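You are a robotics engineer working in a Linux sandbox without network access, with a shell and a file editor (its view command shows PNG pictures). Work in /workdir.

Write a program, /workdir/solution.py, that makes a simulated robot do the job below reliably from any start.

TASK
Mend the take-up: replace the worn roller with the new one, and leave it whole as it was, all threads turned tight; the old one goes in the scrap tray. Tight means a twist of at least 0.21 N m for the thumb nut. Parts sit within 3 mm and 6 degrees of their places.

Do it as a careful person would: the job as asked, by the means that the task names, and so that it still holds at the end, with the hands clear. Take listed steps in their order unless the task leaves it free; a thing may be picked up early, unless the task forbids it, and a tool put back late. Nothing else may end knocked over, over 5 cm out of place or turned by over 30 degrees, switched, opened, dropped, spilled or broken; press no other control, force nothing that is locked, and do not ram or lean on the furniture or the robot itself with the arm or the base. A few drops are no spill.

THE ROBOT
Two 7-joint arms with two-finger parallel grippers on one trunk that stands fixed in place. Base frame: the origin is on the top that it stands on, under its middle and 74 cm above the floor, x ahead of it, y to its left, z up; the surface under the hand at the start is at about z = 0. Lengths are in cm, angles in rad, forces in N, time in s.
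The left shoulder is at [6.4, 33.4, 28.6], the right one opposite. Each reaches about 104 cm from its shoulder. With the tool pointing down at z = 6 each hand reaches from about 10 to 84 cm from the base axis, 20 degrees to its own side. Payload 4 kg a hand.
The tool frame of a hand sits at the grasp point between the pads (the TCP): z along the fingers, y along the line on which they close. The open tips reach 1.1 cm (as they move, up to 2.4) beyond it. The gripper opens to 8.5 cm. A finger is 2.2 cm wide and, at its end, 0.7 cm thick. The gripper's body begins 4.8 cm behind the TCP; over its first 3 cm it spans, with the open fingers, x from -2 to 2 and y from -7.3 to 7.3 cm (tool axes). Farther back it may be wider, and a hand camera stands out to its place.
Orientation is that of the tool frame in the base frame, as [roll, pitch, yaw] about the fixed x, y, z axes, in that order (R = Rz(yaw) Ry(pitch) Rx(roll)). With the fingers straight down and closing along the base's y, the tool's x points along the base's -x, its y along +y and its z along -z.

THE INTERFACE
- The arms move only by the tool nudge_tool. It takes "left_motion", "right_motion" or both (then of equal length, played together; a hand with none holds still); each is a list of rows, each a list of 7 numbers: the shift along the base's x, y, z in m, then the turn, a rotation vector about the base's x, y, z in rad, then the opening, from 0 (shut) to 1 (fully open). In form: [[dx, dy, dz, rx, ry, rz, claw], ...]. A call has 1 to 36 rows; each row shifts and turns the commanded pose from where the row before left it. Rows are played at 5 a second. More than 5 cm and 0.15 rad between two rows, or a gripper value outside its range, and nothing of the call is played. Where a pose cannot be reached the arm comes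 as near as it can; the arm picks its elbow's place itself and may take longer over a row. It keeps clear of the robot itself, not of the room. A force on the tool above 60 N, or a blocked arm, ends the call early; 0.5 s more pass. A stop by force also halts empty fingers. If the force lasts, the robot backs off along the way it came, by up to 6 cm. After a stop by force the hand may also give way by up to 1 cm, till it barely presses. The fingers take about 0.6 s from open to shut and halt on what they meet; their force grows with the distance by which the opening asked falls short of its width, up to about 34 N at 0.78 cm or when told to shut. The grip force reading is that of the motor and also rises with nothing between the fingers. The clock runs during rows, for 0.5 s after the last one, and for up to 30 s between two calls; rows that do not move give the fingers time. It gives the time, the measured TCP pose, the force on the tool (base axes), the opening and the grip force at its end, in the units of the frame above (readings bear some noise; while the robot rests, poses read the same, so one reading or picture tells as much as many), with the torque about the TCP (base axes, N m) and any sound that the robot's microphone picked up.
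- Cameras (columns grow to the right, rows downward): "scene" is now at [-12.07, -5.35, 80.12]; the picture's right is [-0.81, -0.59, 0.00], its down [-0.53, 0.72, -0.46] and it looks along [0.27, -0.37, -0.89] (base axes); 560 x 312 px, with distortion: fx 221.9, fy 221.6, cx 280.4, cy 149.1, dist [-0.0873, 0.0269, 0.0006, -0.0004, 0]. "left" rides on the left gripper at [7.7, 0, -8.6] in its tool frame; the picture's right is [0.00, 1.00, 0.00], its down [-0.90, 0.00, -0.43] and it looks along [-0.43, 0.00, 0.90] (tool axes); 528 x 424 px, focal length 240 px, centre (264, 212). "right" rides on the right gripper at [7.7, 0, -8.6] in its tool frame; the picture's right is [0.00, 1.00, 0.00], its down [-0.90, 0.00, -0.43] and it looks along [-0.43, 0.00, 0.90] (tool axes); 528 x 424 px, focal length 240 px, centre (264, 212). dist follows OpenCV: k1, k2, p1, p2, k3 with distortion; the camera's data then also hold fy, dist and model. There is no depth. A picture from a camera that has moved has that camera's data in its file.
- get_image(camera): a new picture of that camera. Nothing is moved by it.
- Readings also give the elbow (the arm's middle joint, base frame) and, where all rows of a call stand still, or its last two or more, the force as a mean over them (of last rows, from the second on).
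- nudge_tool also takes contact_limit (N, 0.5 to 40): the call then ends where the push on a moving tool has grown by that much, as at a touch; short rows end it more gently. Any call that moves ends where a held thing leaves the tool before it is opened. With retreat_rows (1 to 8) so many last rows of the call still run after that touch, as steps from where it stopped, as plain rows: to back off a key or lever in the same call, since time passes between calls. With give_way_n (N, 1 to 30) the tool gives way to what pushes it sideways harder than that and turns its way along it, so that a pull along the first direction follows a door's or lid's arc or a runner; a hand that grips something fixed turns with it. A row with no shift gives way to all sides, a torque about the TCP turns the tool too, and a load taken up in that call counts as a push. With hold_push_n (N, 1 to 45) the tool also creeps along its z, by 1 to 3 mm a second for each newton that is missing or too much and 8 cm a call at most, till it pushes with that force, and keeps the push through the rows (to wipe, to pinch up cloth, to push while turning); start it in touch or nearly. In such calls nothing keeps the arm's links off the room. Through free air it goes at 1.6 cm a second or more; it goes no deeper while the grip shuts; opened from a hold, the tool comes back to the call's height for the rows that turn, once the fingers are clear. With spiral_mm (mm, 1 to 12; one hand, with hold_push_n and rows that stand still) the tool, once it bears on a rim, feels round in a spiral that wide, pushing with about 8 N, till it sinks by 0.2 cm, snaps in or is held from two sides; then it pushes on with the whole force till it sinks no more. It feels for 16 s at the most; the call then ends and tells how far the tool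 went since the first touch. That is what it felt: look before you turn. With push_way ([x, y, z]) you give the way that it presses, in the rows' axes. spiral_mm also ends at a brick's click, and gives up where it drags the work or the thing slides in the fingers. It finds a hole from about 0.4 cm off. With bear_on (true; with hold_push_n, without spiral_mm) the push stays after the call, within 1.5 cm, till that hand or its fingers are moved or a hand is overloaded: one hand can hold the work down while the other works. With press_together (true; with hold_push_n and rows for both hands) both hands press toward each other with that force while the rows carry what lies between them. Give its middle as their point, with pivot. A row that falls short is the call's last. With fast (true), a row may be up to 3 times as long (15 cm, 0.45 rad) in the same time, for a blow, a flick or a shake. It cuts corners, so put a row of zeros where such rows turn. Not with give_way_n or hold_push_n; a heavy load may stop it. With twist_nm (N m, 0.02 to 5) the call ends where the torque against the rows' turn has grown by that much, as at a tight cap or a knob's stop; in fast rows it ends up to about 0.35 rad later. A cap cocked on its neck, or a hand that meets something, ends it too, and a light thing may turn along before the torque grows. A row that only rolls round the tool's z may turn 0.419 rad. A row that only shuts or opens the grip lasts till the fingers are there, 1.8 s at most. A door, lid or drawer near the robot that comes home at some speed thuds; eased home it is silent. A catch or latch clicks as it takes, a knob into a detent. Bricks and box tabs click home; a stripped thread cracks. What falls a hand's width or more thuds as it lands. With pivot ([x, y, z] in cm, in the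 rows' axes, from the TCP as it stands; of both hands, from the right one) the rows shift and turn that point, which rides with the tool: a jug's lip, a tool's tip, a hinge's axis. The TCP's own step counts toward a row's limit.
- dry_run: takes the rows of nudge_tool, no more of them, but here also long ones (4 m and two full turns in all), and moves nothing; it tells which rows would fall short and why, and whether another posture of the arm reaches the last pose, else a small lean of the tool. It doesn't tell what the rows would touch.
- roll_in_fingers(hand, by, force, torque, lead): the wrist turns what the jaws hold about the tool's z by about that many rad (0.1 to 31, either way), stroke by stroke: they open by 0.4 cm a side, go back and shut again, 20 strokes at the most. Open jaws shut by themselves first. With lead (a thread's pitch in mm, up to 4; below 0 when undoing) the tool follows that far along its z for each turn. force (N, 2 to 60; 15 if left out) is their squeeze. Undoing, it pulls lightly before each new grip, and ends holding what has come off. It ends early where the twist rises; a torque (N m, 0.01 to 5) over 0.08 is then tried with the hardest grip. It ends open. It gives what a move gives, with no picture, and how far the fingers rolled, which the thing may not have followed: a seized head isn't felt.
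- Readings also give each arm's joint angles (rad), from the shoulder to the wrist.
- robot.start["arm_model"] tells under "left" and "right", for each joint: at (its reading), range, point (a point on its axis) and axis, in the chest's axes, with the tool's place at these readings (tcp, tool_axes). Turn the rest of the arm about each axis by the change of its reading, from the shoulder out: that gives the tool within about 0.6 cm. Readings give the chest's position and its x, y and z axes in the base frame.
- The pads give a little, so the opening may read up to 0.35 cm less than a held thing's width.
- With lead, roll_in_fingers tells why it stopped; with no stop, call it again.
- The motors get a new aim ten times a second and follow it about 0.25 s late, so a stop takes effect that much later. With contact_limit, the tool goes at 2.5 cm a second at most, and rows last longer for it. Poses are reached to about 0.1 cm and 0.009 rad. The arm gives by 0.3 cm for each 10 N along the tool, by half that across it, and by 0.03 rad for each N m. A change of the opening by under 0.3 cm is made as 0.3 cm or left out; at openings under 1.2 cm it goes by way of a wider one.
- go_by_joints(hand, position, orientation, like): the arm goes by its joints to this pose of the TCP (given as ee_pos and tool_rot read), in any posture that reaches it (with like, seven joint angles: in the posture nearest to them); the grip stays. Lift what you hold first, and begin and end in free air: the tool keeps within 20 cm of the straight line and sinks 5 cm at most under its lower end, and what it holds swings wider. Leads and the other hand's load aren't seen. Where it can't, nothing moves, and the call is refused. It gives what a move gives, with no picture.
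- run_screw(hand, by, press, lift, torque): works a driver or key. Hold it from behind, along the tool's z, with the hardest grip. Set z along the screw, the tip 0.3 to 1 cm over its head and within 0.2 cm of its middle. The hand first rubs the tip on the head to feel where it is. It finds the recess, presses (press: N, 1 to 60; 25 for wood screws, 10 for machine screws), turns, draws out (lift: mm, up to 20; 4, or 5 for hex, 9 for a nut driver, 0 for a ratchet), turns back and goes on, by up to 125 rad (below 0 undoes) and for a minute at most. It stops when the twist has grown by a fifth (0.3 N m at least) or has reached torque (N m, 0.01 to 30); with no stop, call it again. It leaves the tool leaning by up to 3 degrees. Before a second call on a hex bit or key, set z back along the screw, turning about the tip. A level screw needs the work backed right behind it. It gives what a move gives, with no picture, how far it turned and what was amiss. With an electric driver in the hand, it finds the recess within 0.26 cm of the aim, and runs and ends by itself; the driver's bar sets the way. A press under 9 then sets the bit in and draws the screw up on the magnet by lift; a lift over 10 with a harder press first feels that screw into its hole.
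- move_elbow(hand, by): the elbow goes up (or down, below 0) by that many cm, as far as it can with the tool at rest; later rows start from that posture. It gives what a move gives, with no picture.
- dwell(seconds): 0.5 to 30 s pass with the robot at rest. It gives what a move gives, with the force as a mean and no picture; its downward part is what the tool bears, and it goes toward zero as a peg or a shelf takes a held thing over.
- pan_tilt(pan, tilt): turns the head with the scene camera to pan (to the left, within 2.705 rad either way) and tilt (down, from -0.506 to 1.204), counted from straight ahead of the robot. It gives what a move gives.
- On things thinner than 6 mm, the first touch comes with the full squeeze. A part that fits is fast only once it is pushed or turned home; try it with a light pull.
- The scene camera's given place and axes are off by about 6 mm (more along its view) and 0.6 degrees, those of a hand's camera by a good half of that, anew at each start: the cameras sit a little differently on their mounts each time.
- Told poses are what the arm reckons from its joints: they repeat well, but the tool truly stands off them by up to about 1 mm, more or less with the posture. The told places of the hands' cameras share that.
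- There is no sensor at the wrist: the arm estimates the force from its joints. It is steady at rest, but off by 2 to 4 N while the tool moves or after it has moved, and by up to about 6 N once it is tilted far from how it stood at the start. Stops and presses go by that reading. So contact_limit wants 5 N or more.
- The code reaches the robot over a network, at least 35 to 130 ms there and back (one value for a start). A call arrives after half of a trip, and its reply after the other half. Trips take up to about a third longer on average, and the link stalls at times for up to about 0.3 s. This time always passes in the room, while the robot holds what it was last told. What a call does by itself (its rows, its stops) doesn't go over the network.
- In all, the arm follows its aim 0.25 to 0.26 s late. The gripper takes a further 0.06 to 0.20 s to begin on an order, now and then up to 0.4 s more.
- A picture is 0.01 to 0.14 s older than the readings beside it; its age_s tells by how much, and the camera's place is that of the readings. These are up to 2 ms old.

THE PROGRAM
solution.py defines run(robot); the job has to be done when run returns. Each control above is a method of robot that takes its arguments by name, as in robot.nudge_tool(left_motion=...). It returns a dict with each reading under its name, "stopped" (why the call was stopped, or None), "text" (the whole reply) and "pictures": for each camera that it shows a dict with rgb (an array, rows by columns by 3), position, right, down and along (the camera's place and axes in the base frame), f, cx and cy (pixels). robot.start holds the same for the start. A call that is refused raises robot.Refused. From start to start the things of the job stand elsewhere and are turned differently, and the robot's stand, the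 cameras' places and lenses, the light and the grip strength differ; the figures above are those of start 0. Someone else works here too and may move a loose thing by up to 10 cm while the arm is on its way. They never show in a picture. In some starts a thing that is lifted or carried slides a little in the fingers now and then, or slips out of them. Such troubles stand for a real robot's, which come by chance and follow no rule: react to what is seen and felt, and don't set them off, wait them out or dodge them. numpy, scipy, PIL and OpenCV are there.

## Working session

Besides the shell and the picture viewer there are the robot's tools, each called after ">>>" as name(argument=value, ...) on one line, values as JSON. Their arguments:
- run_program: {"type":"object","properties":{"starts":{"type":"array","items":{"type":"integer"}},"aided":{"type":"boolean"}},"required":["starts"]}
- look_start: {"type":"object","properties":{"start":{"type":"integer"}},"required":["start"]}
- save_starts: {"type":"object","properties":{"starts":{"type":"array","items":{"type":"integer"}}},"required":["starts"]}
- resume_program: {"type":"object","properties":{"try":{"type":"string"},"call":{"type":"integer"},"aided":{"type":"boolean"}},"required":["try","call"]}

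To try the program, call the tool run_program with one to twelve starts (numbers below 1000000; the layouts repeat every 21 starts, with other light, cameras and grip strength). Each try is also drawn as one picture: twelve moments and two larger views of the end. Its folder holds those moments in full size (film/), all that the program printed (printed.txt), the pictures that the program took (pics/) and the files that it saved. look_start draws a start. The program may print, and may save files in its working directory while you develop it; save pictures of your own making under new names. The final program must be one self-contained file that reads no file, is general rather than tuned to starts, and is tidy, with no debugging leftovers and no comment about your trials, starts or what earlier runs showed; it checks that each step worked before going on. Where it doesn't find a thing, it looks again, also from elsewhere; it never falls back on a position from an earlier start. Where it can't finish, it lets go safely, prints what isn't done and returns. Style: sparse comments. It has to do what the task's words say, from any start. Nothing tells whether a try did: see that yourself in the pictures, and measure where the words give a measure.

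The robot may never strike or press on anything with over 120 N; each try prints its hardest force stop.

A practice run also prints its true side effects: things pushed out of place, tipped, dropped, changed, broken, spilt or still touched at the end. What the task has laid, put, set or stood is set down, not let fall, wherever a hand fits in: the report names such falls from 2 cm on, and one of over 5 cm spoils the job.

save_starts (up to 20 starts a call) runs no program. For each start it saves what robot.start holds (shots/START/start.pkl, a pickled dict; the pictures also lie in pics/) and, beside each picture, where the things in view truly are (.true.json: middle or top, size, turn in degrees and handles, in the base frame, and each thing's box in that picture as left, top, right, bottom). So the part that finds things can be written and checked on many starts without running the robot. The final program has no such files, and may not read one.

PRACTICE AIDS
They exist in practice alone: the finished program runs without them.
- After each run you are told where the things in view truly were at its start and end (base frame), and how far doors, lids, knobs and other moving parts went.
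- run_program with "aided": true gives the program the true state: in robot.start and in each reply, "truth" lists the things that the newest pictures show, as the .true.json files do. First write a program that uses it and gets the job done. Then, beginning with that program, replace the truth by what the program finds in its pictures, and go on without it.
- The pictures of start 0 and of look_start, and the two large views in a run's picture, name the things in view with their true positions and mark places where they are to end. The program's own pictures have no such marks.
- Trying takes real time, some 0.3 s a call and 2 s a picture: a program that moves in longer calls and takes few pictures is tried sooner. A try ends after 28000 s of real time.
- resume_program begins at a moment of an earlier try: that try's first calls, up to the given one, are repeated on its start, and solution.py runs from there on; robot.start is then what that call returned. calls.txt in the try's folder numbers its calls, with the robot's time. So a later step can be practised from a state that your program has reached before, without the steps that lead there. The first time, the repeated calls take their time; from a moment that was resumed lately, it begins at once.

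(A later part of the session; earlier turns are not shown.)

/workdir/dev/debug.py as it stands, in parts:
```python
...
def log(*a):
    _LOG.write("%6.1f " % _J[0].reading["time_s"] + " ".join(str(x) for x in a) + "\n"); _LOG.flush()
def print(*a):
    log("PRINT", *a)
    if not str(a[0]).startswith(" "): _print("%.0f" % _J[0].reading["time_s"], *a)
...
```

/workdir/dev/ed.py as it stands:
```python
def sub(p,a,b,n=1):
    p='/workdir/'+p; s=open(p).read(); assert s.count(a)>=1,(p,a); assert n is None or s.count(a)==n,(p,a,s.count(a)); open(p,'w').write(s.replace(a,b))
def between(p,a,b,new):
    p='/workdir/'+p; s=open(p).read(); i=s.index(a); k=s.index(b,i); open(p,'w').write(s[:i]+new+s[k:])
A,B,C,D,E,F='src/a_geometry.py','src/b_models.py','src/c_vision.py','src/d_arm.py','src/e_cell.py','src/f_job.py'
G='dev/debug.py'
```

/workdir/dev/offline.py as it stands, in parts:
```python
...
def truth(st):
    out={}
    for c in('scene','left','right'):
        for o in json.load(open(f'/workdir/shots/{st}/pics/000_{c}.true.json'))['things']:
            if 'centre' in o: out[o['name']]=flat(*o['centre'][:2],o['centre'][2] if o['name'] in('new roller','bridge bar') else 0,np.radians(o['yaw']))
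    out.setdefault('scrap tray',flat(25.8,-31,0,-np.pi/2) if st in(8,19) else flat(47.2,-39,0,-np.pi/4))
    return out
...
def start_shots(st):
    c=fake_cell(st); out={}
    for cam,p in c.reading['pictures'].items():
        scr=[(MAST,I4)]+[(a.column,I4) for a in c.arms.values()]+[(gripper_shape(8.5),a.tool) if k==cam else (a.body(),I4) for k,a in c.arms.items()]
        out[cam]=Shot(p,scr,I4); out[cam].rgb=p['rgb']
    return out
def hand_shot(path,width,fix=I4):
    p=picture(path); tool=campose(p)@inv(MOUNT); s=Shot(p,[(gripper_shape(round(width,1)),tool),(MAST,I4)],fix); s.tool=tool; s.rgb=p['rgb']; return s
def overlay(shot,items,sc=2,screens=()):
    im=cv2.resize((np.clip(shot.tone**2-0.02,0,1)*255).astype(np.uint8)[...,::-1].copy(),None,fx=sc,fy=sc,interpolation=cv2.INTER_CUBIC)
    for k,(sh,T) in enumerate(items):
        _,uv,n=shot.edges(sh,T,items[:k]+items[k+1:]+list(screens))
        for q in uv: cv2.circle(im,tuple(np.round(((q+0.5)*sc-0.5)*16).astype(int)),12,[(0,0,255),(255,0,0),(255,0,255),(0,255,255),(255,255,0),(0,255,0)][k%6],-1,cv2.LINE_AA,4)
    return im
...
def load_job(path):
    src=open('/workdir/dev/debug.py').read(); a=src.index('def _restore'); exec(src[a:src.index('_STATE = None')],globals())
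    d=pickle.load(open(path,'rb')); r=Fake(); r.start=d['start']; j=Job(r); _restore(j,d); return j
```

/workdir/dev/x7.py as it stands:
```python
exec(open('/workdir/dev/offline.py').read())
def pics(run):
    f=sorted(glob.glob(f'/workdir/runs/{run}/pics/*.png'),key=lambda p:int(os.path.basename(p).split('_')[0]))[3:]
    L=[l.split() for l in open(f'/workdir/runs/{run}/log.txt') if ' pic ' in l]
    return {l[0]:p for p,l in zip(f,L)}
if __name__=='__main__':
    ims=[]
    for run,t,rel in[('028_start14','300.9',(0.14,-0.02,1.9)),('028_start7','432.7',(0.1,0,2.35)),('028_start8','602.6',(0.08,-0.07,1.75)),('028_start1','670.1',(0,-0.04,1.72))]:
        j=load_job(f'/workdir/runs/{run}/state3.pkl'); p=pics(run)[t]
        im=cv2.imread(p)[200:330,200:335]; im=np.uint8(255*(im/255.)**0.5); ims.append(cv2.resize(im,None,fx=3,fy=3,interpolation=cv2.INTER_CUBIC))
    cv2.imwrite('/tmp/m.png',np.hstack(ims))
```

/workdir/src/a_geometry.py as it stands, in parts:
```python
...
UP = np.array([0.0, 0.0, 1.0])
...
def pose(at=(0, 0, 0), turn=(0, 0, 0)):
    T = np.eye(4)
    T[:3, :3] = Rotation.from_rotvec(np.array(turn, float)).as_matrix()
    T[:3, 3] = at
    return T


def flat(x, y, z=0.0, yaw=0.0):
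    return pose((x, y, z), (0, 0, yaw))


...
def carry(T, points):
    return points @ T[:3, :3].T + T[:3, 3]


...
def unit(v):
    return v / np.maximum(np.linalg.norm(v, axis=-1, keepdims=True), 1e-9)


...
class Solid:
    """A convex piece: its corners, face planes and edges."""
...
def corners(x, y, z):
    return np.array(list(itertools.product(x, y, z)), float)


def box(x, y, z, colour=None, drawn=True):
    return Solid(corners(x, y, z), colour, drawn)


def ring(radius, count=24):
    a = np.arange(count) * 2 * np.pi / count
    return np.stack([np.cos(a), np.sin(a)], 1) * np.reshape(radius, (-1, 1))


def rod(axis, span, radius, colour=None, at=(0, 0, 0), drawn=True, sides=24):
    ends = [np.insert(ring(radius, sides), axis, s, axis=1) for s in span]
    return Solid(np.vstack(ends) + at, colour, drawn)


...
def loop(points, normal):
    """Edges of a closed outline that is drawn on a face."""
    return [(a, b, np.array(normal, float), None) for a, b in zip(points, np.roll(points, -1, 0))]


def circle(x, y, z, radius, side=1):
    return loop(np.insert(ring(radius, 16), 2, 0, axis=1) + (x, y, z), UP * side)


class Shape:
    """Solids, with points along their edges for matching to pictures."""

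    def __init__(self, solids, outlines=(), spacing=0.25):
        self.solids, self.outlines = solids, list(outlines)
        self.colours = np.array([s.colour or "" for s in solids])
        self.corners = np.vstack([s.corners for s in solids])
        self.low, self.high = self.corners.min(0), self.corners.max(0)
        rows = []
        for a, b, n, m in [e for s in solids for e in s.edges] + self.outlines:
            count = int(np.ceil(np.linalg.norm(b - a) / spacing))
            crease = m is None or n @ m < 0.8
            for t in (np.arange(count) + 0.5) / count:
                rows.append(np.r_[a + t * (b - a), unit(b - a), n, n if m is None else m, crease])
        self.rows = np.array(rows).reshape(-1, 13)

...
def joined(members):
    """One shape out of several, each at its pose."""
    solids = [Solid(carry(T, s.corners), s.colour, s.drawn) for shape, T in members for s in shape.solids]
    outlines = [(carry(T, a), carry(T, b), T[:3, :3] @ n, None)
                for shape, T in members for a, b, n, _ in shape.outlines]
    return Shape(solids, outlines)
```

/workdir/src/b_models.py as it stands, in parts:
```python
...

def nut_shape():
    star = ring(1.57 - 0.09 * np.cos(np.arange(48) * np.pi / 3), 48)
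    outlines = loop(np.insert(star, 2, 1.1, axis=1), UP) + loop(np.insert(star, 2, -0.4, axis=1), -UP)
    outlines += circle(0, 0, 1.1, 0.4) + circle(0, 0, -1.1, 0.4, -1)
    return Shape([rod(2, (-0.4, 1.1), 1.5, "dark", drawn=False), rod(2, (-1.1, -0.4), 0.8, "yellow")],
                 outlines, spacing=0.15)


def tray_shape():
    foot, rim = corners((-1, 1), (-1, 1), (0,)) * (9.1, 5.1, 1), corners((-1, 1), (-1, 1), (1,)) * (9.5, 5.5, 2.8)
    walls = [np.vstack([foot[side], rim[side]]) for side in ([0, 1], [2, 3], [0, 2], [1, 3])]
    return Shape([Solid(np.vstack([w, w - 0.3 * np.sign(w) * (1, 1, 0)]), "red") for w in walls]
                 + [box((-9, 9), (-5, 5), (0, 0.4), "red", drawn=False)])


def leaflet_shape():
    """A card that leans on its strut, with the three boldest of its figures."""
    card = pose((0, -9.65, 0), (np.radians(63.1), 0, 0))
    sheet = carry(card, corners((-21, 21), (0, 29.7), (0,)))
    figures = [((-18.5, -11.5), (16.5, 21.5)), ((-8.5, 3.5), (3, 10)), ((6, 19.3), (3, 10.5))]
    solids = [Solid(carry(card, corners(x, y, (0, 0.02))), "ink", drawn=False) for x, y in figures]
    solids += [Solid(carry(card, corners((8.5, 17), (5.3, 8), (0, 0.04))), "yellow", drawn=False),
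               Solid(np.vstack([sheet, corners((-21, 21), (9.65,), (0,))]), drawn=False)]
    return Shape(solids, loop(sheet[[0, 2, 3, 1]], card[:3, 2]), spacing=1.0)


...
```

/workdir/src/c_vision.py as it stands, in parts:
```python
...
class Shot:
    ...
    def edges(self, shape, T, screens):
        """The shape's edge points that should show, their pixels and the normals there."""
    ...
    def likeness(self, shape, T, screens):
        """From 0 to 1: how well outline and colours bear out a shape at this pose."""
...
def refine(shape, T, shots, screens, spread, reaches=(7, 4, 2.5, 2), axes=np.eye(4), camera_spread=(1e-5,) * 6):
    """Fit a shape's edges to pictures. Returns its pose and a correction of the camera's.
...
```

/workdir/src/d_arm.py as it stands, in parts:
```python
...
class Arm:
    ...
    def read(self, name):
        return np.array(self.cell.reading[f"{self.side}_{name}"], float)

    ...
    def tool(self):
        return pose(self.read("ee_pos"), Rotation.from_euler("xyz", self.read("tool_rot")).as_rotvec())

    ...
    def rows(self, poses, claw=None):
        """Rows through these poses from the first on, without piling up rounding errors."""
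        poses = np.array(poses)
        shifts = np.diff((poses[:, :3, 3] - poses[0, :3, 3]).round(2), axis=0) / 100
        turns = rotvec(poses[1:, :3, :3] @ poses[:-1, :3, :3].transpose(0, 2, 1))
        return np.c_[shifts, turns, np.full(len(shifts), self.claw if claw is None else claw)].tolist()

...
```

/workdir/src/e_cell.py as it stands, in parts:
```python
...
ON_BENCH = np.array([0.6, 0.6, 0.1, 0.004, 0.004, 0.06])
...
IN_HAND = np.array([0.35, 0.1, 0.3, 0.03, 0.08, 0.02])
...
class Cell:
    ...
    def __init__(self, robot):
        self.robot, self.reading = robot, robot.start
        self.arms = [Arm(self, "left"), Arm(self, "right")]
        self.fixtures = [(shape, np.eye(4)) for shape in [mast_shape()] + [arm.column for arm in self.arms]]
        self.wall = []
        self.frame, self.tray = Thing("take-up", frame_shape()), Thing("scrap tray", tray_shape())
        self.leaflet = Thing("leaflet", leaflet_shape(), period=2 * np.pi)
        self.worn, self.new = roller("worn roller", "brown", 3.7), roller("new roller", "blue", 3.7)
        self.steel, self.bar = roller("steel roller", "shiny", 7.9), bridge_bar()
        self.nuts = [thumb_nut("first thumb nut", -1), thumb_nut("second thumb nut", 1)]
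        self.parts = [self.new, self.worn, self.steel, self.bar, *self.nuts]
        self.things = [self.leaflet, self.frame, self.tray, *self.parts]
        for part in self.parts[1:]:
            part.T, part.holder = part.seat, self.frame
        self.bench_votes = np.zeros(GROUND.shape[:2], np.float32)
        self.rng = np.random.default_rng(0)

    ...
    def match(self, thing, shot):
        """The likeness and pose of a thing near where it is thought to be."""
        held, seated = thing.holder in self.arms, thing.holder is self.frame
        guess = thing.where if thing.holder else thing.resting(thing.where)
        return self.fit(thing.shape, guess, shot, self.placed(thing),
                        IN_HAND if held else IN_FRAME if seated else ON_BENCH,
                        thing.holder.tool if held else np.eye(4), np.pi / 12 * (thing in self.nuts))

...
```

View /tmp/m.png

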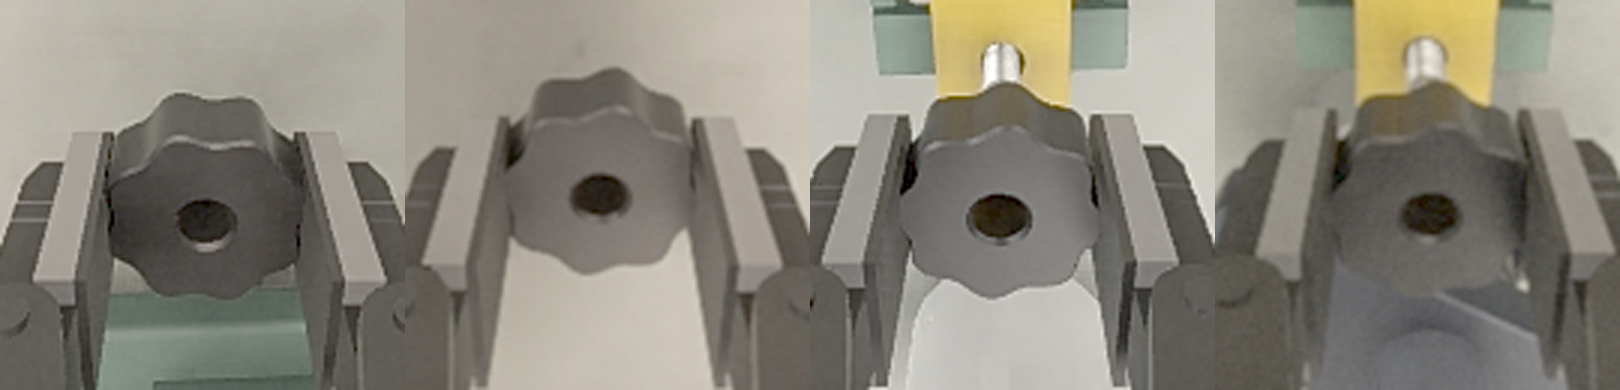

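```bash
cd /workdir && cat > dev/x8.py <<'EOF'
__name__='x'
exec(open('/workdir/dev/x7.py').read())
import re
from scipy.optimize import least_squares
data=[]
for run in('028_start1','028_start7','028_start8','028_start14'):
    j=load_job(f'/workdir/runs/{run}/state3.pkl'); P=pics(run)
    for l in open(f'/workdir/runs/{run}/log.txt'):
        m=re.match(r'\s*([\d.]+)\s+track \w+ thumb nut True L\S+ at (\[.*?\]) err (\[.*?\]) yaw (\S+) tilt \S+ ?(rel (\[.*\]))?',l)
        if not m or (m[6] and abs(eval(m[6])[0])>7): continue
        held=bool(m[6]); s=hand_shot(P[m[1]],3.15 if held else 5,j.worker.camera_fix)
        true=np.round(np.array(eval(m[2]))-eval(m[3]),1)
        data.append((run,m[1],held,s,true))
def nut(r=1.57,a=0.09,top=1.1,rl=1.57,low=-0.4,hole=0.4,b=0.0):
    k=np.arange(48)*np.pi/3
    def rim(r,z,side):
        pts=np.insert(ring(r-a*np.cos(k)+b*np.cos(2*k),48),2,z,axis=1)
        return [(p,q,n,unit(np.cross(q-p,UP))) for p,q,n,_ in loop(pts,side*UP)]
    return Shape([rod(2,(-0.4,1.1),1.5,'dark',drawn=False),rod(2,(-1.1,-0.4),0.8,'yellow')],rim(r,top,1)+rim(rl,low,-1)+circle(0,0,1.1,hole)+circle(0,0,-1.1,hole,-1),spacing=0.15)
def test(shape,show=False):
    E={True:[],False:[]}; ims=[]
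    for run,t,held,s,true in data:
        best=None
        for i in range(3):
            T=refine(shape,flat(*true+(0.1,0.1,0.1),i*np.pi/12),[s],[],IN_HAND if held else ON_BENCH*(1,1,5,1,1,1),axes=s.tool if held else I4)[0]
            L=s.likeness(shape,T,[])
            if best is None or L>best[0]: best=L,T
        L,T=best; E[held].append(np.r_[s.tool[:3,:3].T@(T[:3,3]-true),L])
        if held and show: ims.append(overlay(s,[(shape,T)],3)[600:990,600:1005])
    for h in E: print('  held' if h else '  bench',len(E[h]),np.mean(E[h],0).round(2),np.std(E[h],0).round(2),np.abs(E[h]).max(0).round(2)[:3])
    if show: cv2.imwrite('/tmp/m.png',np.vstack([np.hstack([np.uint8(255*(i/255.)**0.6) for i in ims[k:k+8:2]]) for k in(0,11)]))
print('old'); test(nut_shape())
for kw in(dict(),dict(r=1.55,rl=1.6),dict(r=1.6,rl=1.6),dict(r=1.6,rl=1.6,hole=0.44),dict(r=1.6,rl=1.6,hole=0.44,b=0.02),dict(r=1.6,rl=1.6,hole=0.44,low=-0.3),dict(r=1.6,rl=1.6,hole=0.44,low=-0.5)):
    print(kw); test(nut(**kw),show=kw=={})
EOF
python3 dev/x8.py
```

```text
old
  held 20 [ 0.1  -0.05 -0.05  0.78] [0.08 0.05 0.06 0.04] [0.25 0.16 0.13]
  bench 16 [ 0.16 -0.02 -0.25  0.88] [0.12 0.07 0.12 0.04] [0.42 0.15 0.47]
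{}
  held 20 [-0.12 -0.05  0.16  0.8 ] [0.05 0.06 0.06 0.04] [0.22 0.16 0.28]
  bench 16 [ 0.03 -0.02 -0.02  0.87] [0.09 0.07 0.06 0.04] [0.23 0.15 0.12]
{'r': 1.55, 'rl': 1.6}
  held 20 [-0.17 -0.05  0.19  0.79] [0.06 0.06 0.08 0.04] [0.29 0.16 0.31]
  bench 16 [ 0.02 -0.02 -0.05  0.83] [0.1  0.08 0.09 0.04] [0.19 0.15 0.2 ]
{'r': 1.6, 'rl': 1.6}
  held 20 [-0.22 -0.05  0.28  0.79] [0.05 0.06 0.07 0.04] [0.31 0.16 0.42]
  bench 16 [-0.08 -0.02  0.22  0.87] [0.09 0.07 0.07 0.03] [0.22 0.15 0.39]
{'r': 1.6, 'rl': 1.6, 'hole': 0.44}
  held 20 [-0.23 -0.05  0.3   0.83] [0.05 0.06 0.06 0.04] [0.32 0.16 0.42]
  bench 16 [-0.09 -0.02  0.24  0.89] [0.09 0.07 0.07 0.03] [0.23 0.15 0.41]
{'r': 1.6, 'rl': 1.6, 'hole': 0.44, 'b': 0.02}
  held 20 [-0.23 -0.05  0.31  0.82] [0.05 0.06 0.06 0.04] [0.32 0.16 0.42]
  bench 16 [-0.08 -0.02  0.24  0.89] [0.09 0.07 0.07 0.03] [0.23 0.15 0.41]
{'r': 1.6, 'rl': 1.6, 'hole': 0.44, 'low': -0.3}
  held 20 [-0.13 -0.05  0.21  0.84] [0.05 0.06 0.05 0.04] [0.22 0.17 0.32]
  bench 16 [-0.04 -0.02  0.16  0.9 ] [0.09 0.07 0.07 0.03] [0.19 0.15 0.31]
{'r': 1.6, 'rl': 1.6, 'hole': 0.44, 'low': -0.5}
  held 20 [-0.32 -0.05  0.39  0.8 ] [0.06 0.06 0.07 0.04] [0.41 0.16 0.5 ]
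  bench 16 [-0.12 -0.02  0.3   0.87] [0.09 0.07 0.07 0.04] [0.25 0.15 0.5 ]
```

View /tmp/m.png

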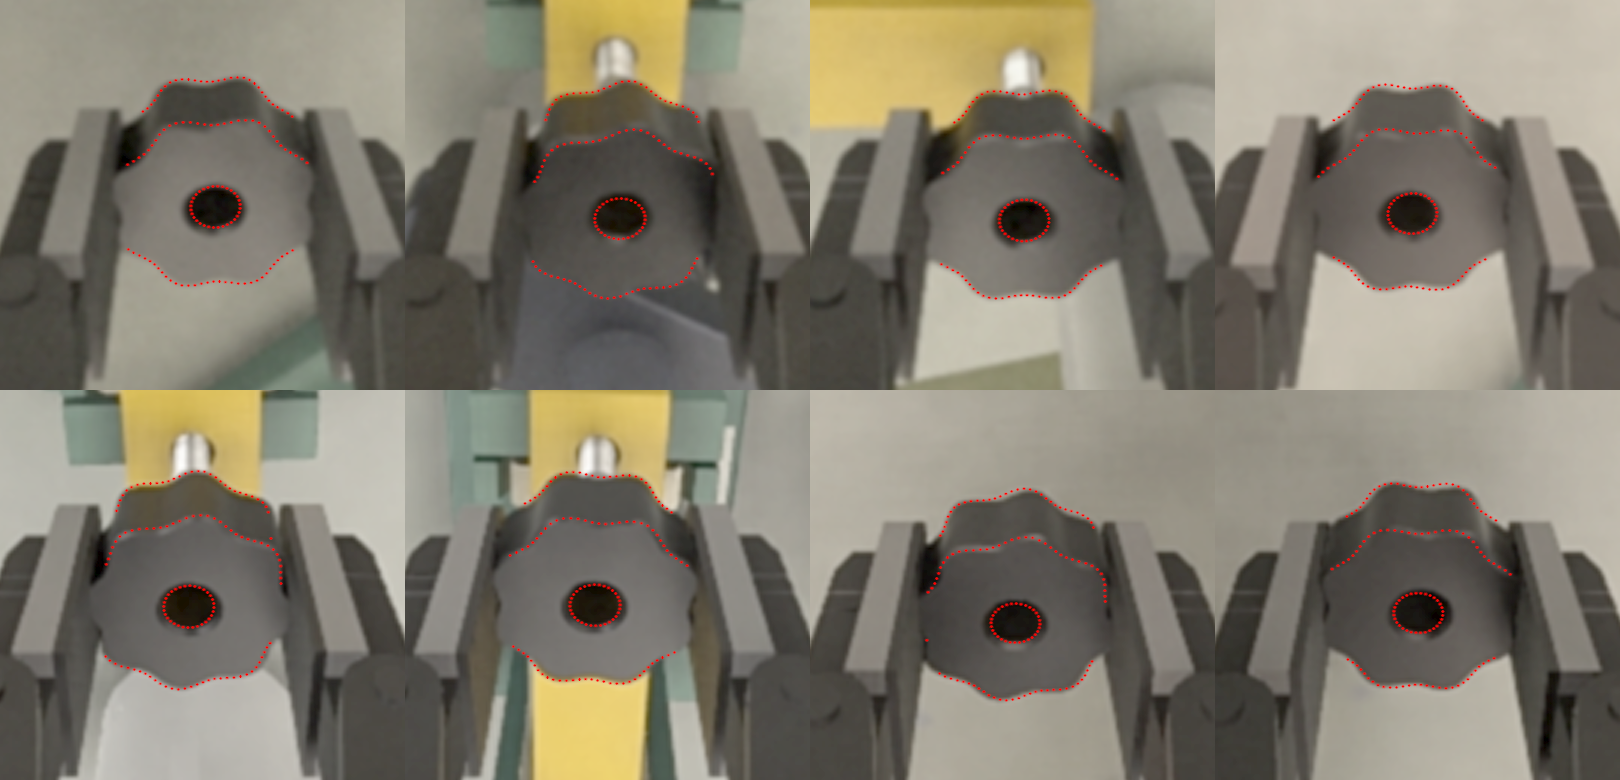

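```bash
cd /workdir && sed -i '/^print(.old.)/,$d' dev/x8.py && cat >> dev/x8.py <<'EOF'
for kw in(dict(hole=0.45,low=-0.3),dict(hole=0.45,low=-0.25),dict(hole=0.45,low=-0.2),dict(hole=0.45,low=-0.25,r=1.58,rl=1.55),dict(hole=0.47,low=-0.25,a=0.1)):
    print(kw); test(nut(**kw))
ims=[]
j=load_job('/workdir/runs/028_start7/state6.pkl'); P=pics('028_start7')
for t,w in(('581.4',3.8),('664.9',5.4),('605.1',5.4)):
    s=hand_shot(P[t],w); T=refine(j.tray.shape,flat(47.2,-39,0,-np.pi/4),[s],[],ON_BENCH)[0]; print(T[:3,3],s.likeness(j.tray.shape,T,[]))
    ims.append(overlay(s,[(j.tray.shape,T)],2)[:800,250:780])
cv2.imwrite('/tmp/m.png',np.hstack(ims))
EOF
python3 dev/x8.py
```

```text
{'hole': 0.45, 'low': -0.3}
  held 20 [-0.02 -0.05  0.08  0.85] [0.05 0.06 0.05 0.04] [0.13 0.17 0.19]
  bench 16 [ 0.07 -0.02 -0.09  0.9 ] [0.09 0.07 0.07 0.02] [0.28 0.16 0.19]
{'hole': 0.45, 'low': -0.25}
  held 20 [ 0.03 -0.05  0.03  0.85] [0.05 0.06 0.05 0.04] [0.15 0.18 0.14]
  bench 16 [ 0.1  -0.02 -0.13  0.9 ] [0.09 0.07 0.07 0.02] [0.31 0.16 0.23]
{'hole': 0.45, 'low': -0.2}
  held 20 [ 0.08 -0.05 -0.02  0.85] [0.05 0.06 0.06 0.04] [0.19 0.18 0.12]
  bench 16 [ 0.13 -0.02 -0.18  0.9 ] [0.09 0.08 0.07 0.02] [0.33 0.16 0.27]
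{'hole': 0.45, 'low': -0.25, 'r': 1.58, 'rl': 1.55}
  held 20 [ 0.07 -0.05 -0.01  0.85] [0.05 0.06 0.06 0.04] [0.19 0.18 0.1 ]
  bench 16 [ 0.12 -0.02 -0.14  0.91] [0.09 0.07 0.07 0.02] [0.32 0.16 0.24]
{'hole': 0.47, 'low': -0.25, 'a': 0.1}
  held 20 [ 0.05 -0.05 -0.    0.84] [0.05 0.06 0.06 0.04] [0.17 0.18 0.13]
  bench 16 [ 0.09 -0.02 -0.12  0.89] [0.09 0.07 0.07 0.02] [0.3  0.16 0.21]
[ 4.72776465e+01 -3.90653533e+01  3.44821051e-02] 0.3688488572233008
[ 47.22651411 -39.03366846  -0.27843481] 0.6879724383959248
[ 47.1058458  -39.0282766   -0.15546158] 0.5654819823402478
```

View /tmp/m.png

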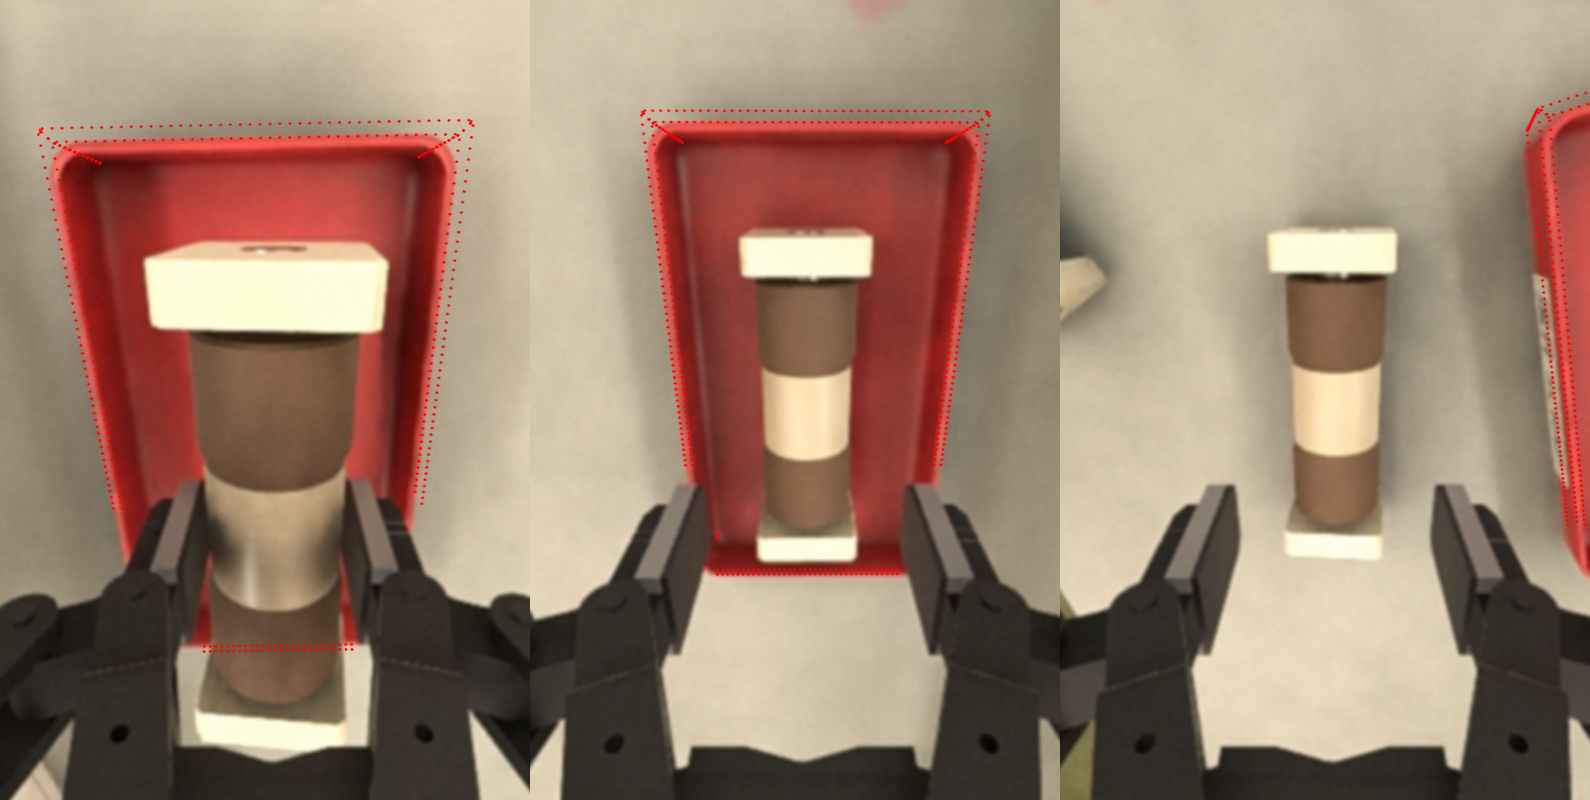

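```bash
cd /workdir && cat > /tmp/e.py <<'EOF'
exec(open('/workdir/dev/ed.py').read())
between(A,'def circle(x, y, z','class Shape:','''def circle(x, y, z, radius, side=1):
    return loop(np.insert(ring(radius, 16), 2, 0, axis=1) + (x, y, z), UP * side)


def rim(points, z, side):
    """Edges of a level outline, counterclockwise, between a top or bottom face and its walls."""
    return [(a, b, n, unit(np.cross(b - a, UP))) for a, b, n, _ in loop(np.insert(points, 2, z, axis=1), UP * side)]


def rounded(x, y, radius):
    arcs = ring(radius, 24)[1::2]
    return arcs + np.sign(arcs) * (x - radius, y - radius)


''')
sub(A,'''    outlines = [(carry(T, a), carry(T, b), T[:3, :3] @ n, None)
                for shape, T in members for a, b, n, _ in shape.outlines]''','''    outlines = [(carry(T, a), carry(T, b), T[:3, :3] @ n, T[:3, :3] @ m)
                for shape, T in members for a, b, n, m in shape.outlines]''')
sub(A,'''[(a, b, np.array(normal, float), None) for''','''[(a, b, normal, normal) for''')
sub(A,'''        for a, b, n, m in [e for s in solids for e in s.edges] + self.outlines:
            count = int(np.ceil(np.linalg.norm(b - a) / spacing))
            crease = m is None or n @ m < 0.8
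            for t in (np.arange(count) + 0.5) / count:
                rows.append(np.r_[a + t * (b - a), unit(b - a), n, n if m is None else m, crease])''','''        for a, b, n, m in [e for s in solids for e in s.edges] + self.outlines:
            count = int(np.ceil(np.linalg.norm(b - a) / spacing))
            crease = not 0.8 < n @ m < 0.99999
            for t in (np.arange(count) + 0.5) / count:
                rows.append(np.r_[a + t * (b - a), unit(b - a), n, m, crease])''')
between(B,'def nut_shape():','def leaflet_shape():','''def nut_shape():
    star = ring(1.57 - 0.09 * np.cos(np.arange(48) * np.pi / 3), 48)
    outlines = rim(star, 1.1, 1) + rim(star, -0.28, -1) + circle(0, 0, 1.1, 0.45) + circle(0, 0, -1.1, 0.45, -1)
    return Shape([rod(2, (-0.28, 1.1), 1.5, "dark", drawn=False), rod(2, (-1.1, -0.28), 0.8, "yellow")],
                 outlines, spacing=0.15)


def tray_shape(X=9.2,Y=5.2,Z=2.8,R=1.0,d=0.3):
    foot, top = corners((d - X, X - d), (d - Y, Y - d), (0,)), corners((-X, X), (-Y, Y), (Z,))
    walls = [np.vstack([foot[side], top[side]]) for side in ([0, 1], [2, 3], [0, 2], [1, 3])]
    solids = [Solid(np.vstack([w, w - 0.4 * np.sign(w) * (1, 1, 0)]), "red", drawn=False) for w in walls]
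    return Shape(solids + [box((-8.8, 8.8), (-4.8, 4.8), (0, 0.4), "red", drawn=False)],
                 rim(rounded(X, Y, R), Z, 1) + rim(rounded(X - d, Y - d, R), 0, -1))


''')
EOF
python3 /tmp/e.py && cat > dev/x9.py <<'EOF'
__name__='x'
exec(open('/workdir/dev/x7.py').read())
T0=flat(47.2,-39,0,-np.pi/4); data=[]
for run in('028_start1','028_start7','028_start8'):
    j=load_job(f'/workdir/runs/{run}/state6.pkl'); P=pics(run); T=flat(25.8,-31,0,-np.pi/2) if run[-1]=='8' else T0
    for l in open(f'/workdir/runs/{run}/log.txt'):
        if 'track scrap tray' in l and float(l.split()[0])>200:
            p=P[l.split()[0]]; s=hand_shot(p,5,j.arms['right' in p].camera_fix); data.append((s,T,[(j.worn.shape,s.tool@pose((0,0,1.6))@pose(turn=(np.pi,0,0)))] if s.tool[2,3]<10 else []))
n0=len(data)
for st in range(21):
    s=start_shots(st)['right']; T=truth(st)['scrap tray']; 
    if len(s.edges(tray_shape(),T,[])[0])>120: data.append((s,T,[]))
print(n0,len(data))
def test(**kw):
    sh=tray_shape(**kw); E=[]
    for s,T0,scr in data:
        T=refine(sh,T0,[s],scr,(1,1,1,0.004,0.004,0.06))[0]; E.append(np.r_[T[:3,3]-T0[:3,3],s.likeness(sh,T,scr)])
    E=np.array(E); print(kw,E[:n0].mean(0).round(2),E[n0:].mean(0).round(2),E[:,3].min().round(2))
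for X,Y in((9.2,5.2),(9.4,5.2),(9.4,5.4),(9.3,5.3),(9.3,5.2)):
    for Z in(2.5,2.8): test(X=X,Y=Y,Z=Z)
test(X=9.3,Y=5.3,d=0.1); test(X=9.3,Y=5.3,d=0.6); test(X=9.3,Y=5.3,R=0.7); test(X=9.3,Y=5.3,R=1.3)
EOF
python3 dev/x9.py
```

```text
7 28
{'X': 9.2, 'Y': 5.2, 'Z': 2.5} [0.07 0.06 0.35 0.9 ] [-0.08 -0.11  0.26  0.85] 0.71
{'X': 9.2, 'Y': 5.2, 'Z': 2.8} [0.06 0.09 0.1  0.9 ] [-0.09 -0.14 -0.    0.86] 0.73
{'X': 9.4, 'Y': 5.2, 'Z': 2.5} [ 0.16 -0.01  0.32  0.87] [ 0.15  0.05 -0.36  0.84] 0.71
{'X': 9.4, 'Y': 5.2, 'Z': 2.8} [0.11 0.01 0.06 0.87] [ 0.18  0.07 -0.69  0.84] 0.69
{'X': 9.4, 'Y': 5.4, 'Z': 2.5} [ 0.07 -0.05  0.03  0.91] [ 0.02 -0.12 -0.33  0.87] 0.82
{'X': 9.4, 'Y': 5.4, 'Z': 2.8} [ 0.03 -0.03 -0.19  0.92] [ 0.04 -0.06 -0.57  0.89] 0.83
{'X': 9.3, 'Y': 5.3, 'Z': 2.5} [0.1  0.05 0.12 0.9 ] [-0.02 -0.11 -0.04  0.85] 0.73
{'X': 9.3, 'Y': 5.3, 'Z': 2.8} [ 0.05  0.02 -0.    0.89] [-0.05 -0.15 -0.24  0.86] 0.72
{'X': 9.3, 'Y': 5.2, 'Z': 2.5} [0.13 0.05 0.33 0.93] [ 0.04 -0.03 -0.03  0.85] 0.7
{'X': 9.3, 'Y': 5.2, 'Z': 2.8} [0.11 0.04 0.08 0.92] [ 0.03 -0.04 -0.25  0.85] 0.67
{'X': 9.3, 'Y': 5.3, 'd': 0.1} [ 0.05  0.02 -0.    0.89] [-0.02 -0.11 -0.26  0.85] 0.75
{'X': 9.3, 'Y': 5.3, 'd': 0.6} [ 0.05  0.02 -0.    0.89] [-0.05 -0.15 -0.24  0.89] 0.77
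{'X': 9.3, 'Y': 5.3, 'R': 0.7} [ 0.05  0.01 -0.03  0.89] [-0.05 -0.15 -0.29  0.86] 0.76
{'X': 9.3, 'Y': 5.3, 'R': 1.3} [ 0.06  0.02 -0.01  0.88] [-0.07 -0.19 -0.2   0.86] 0.77
```

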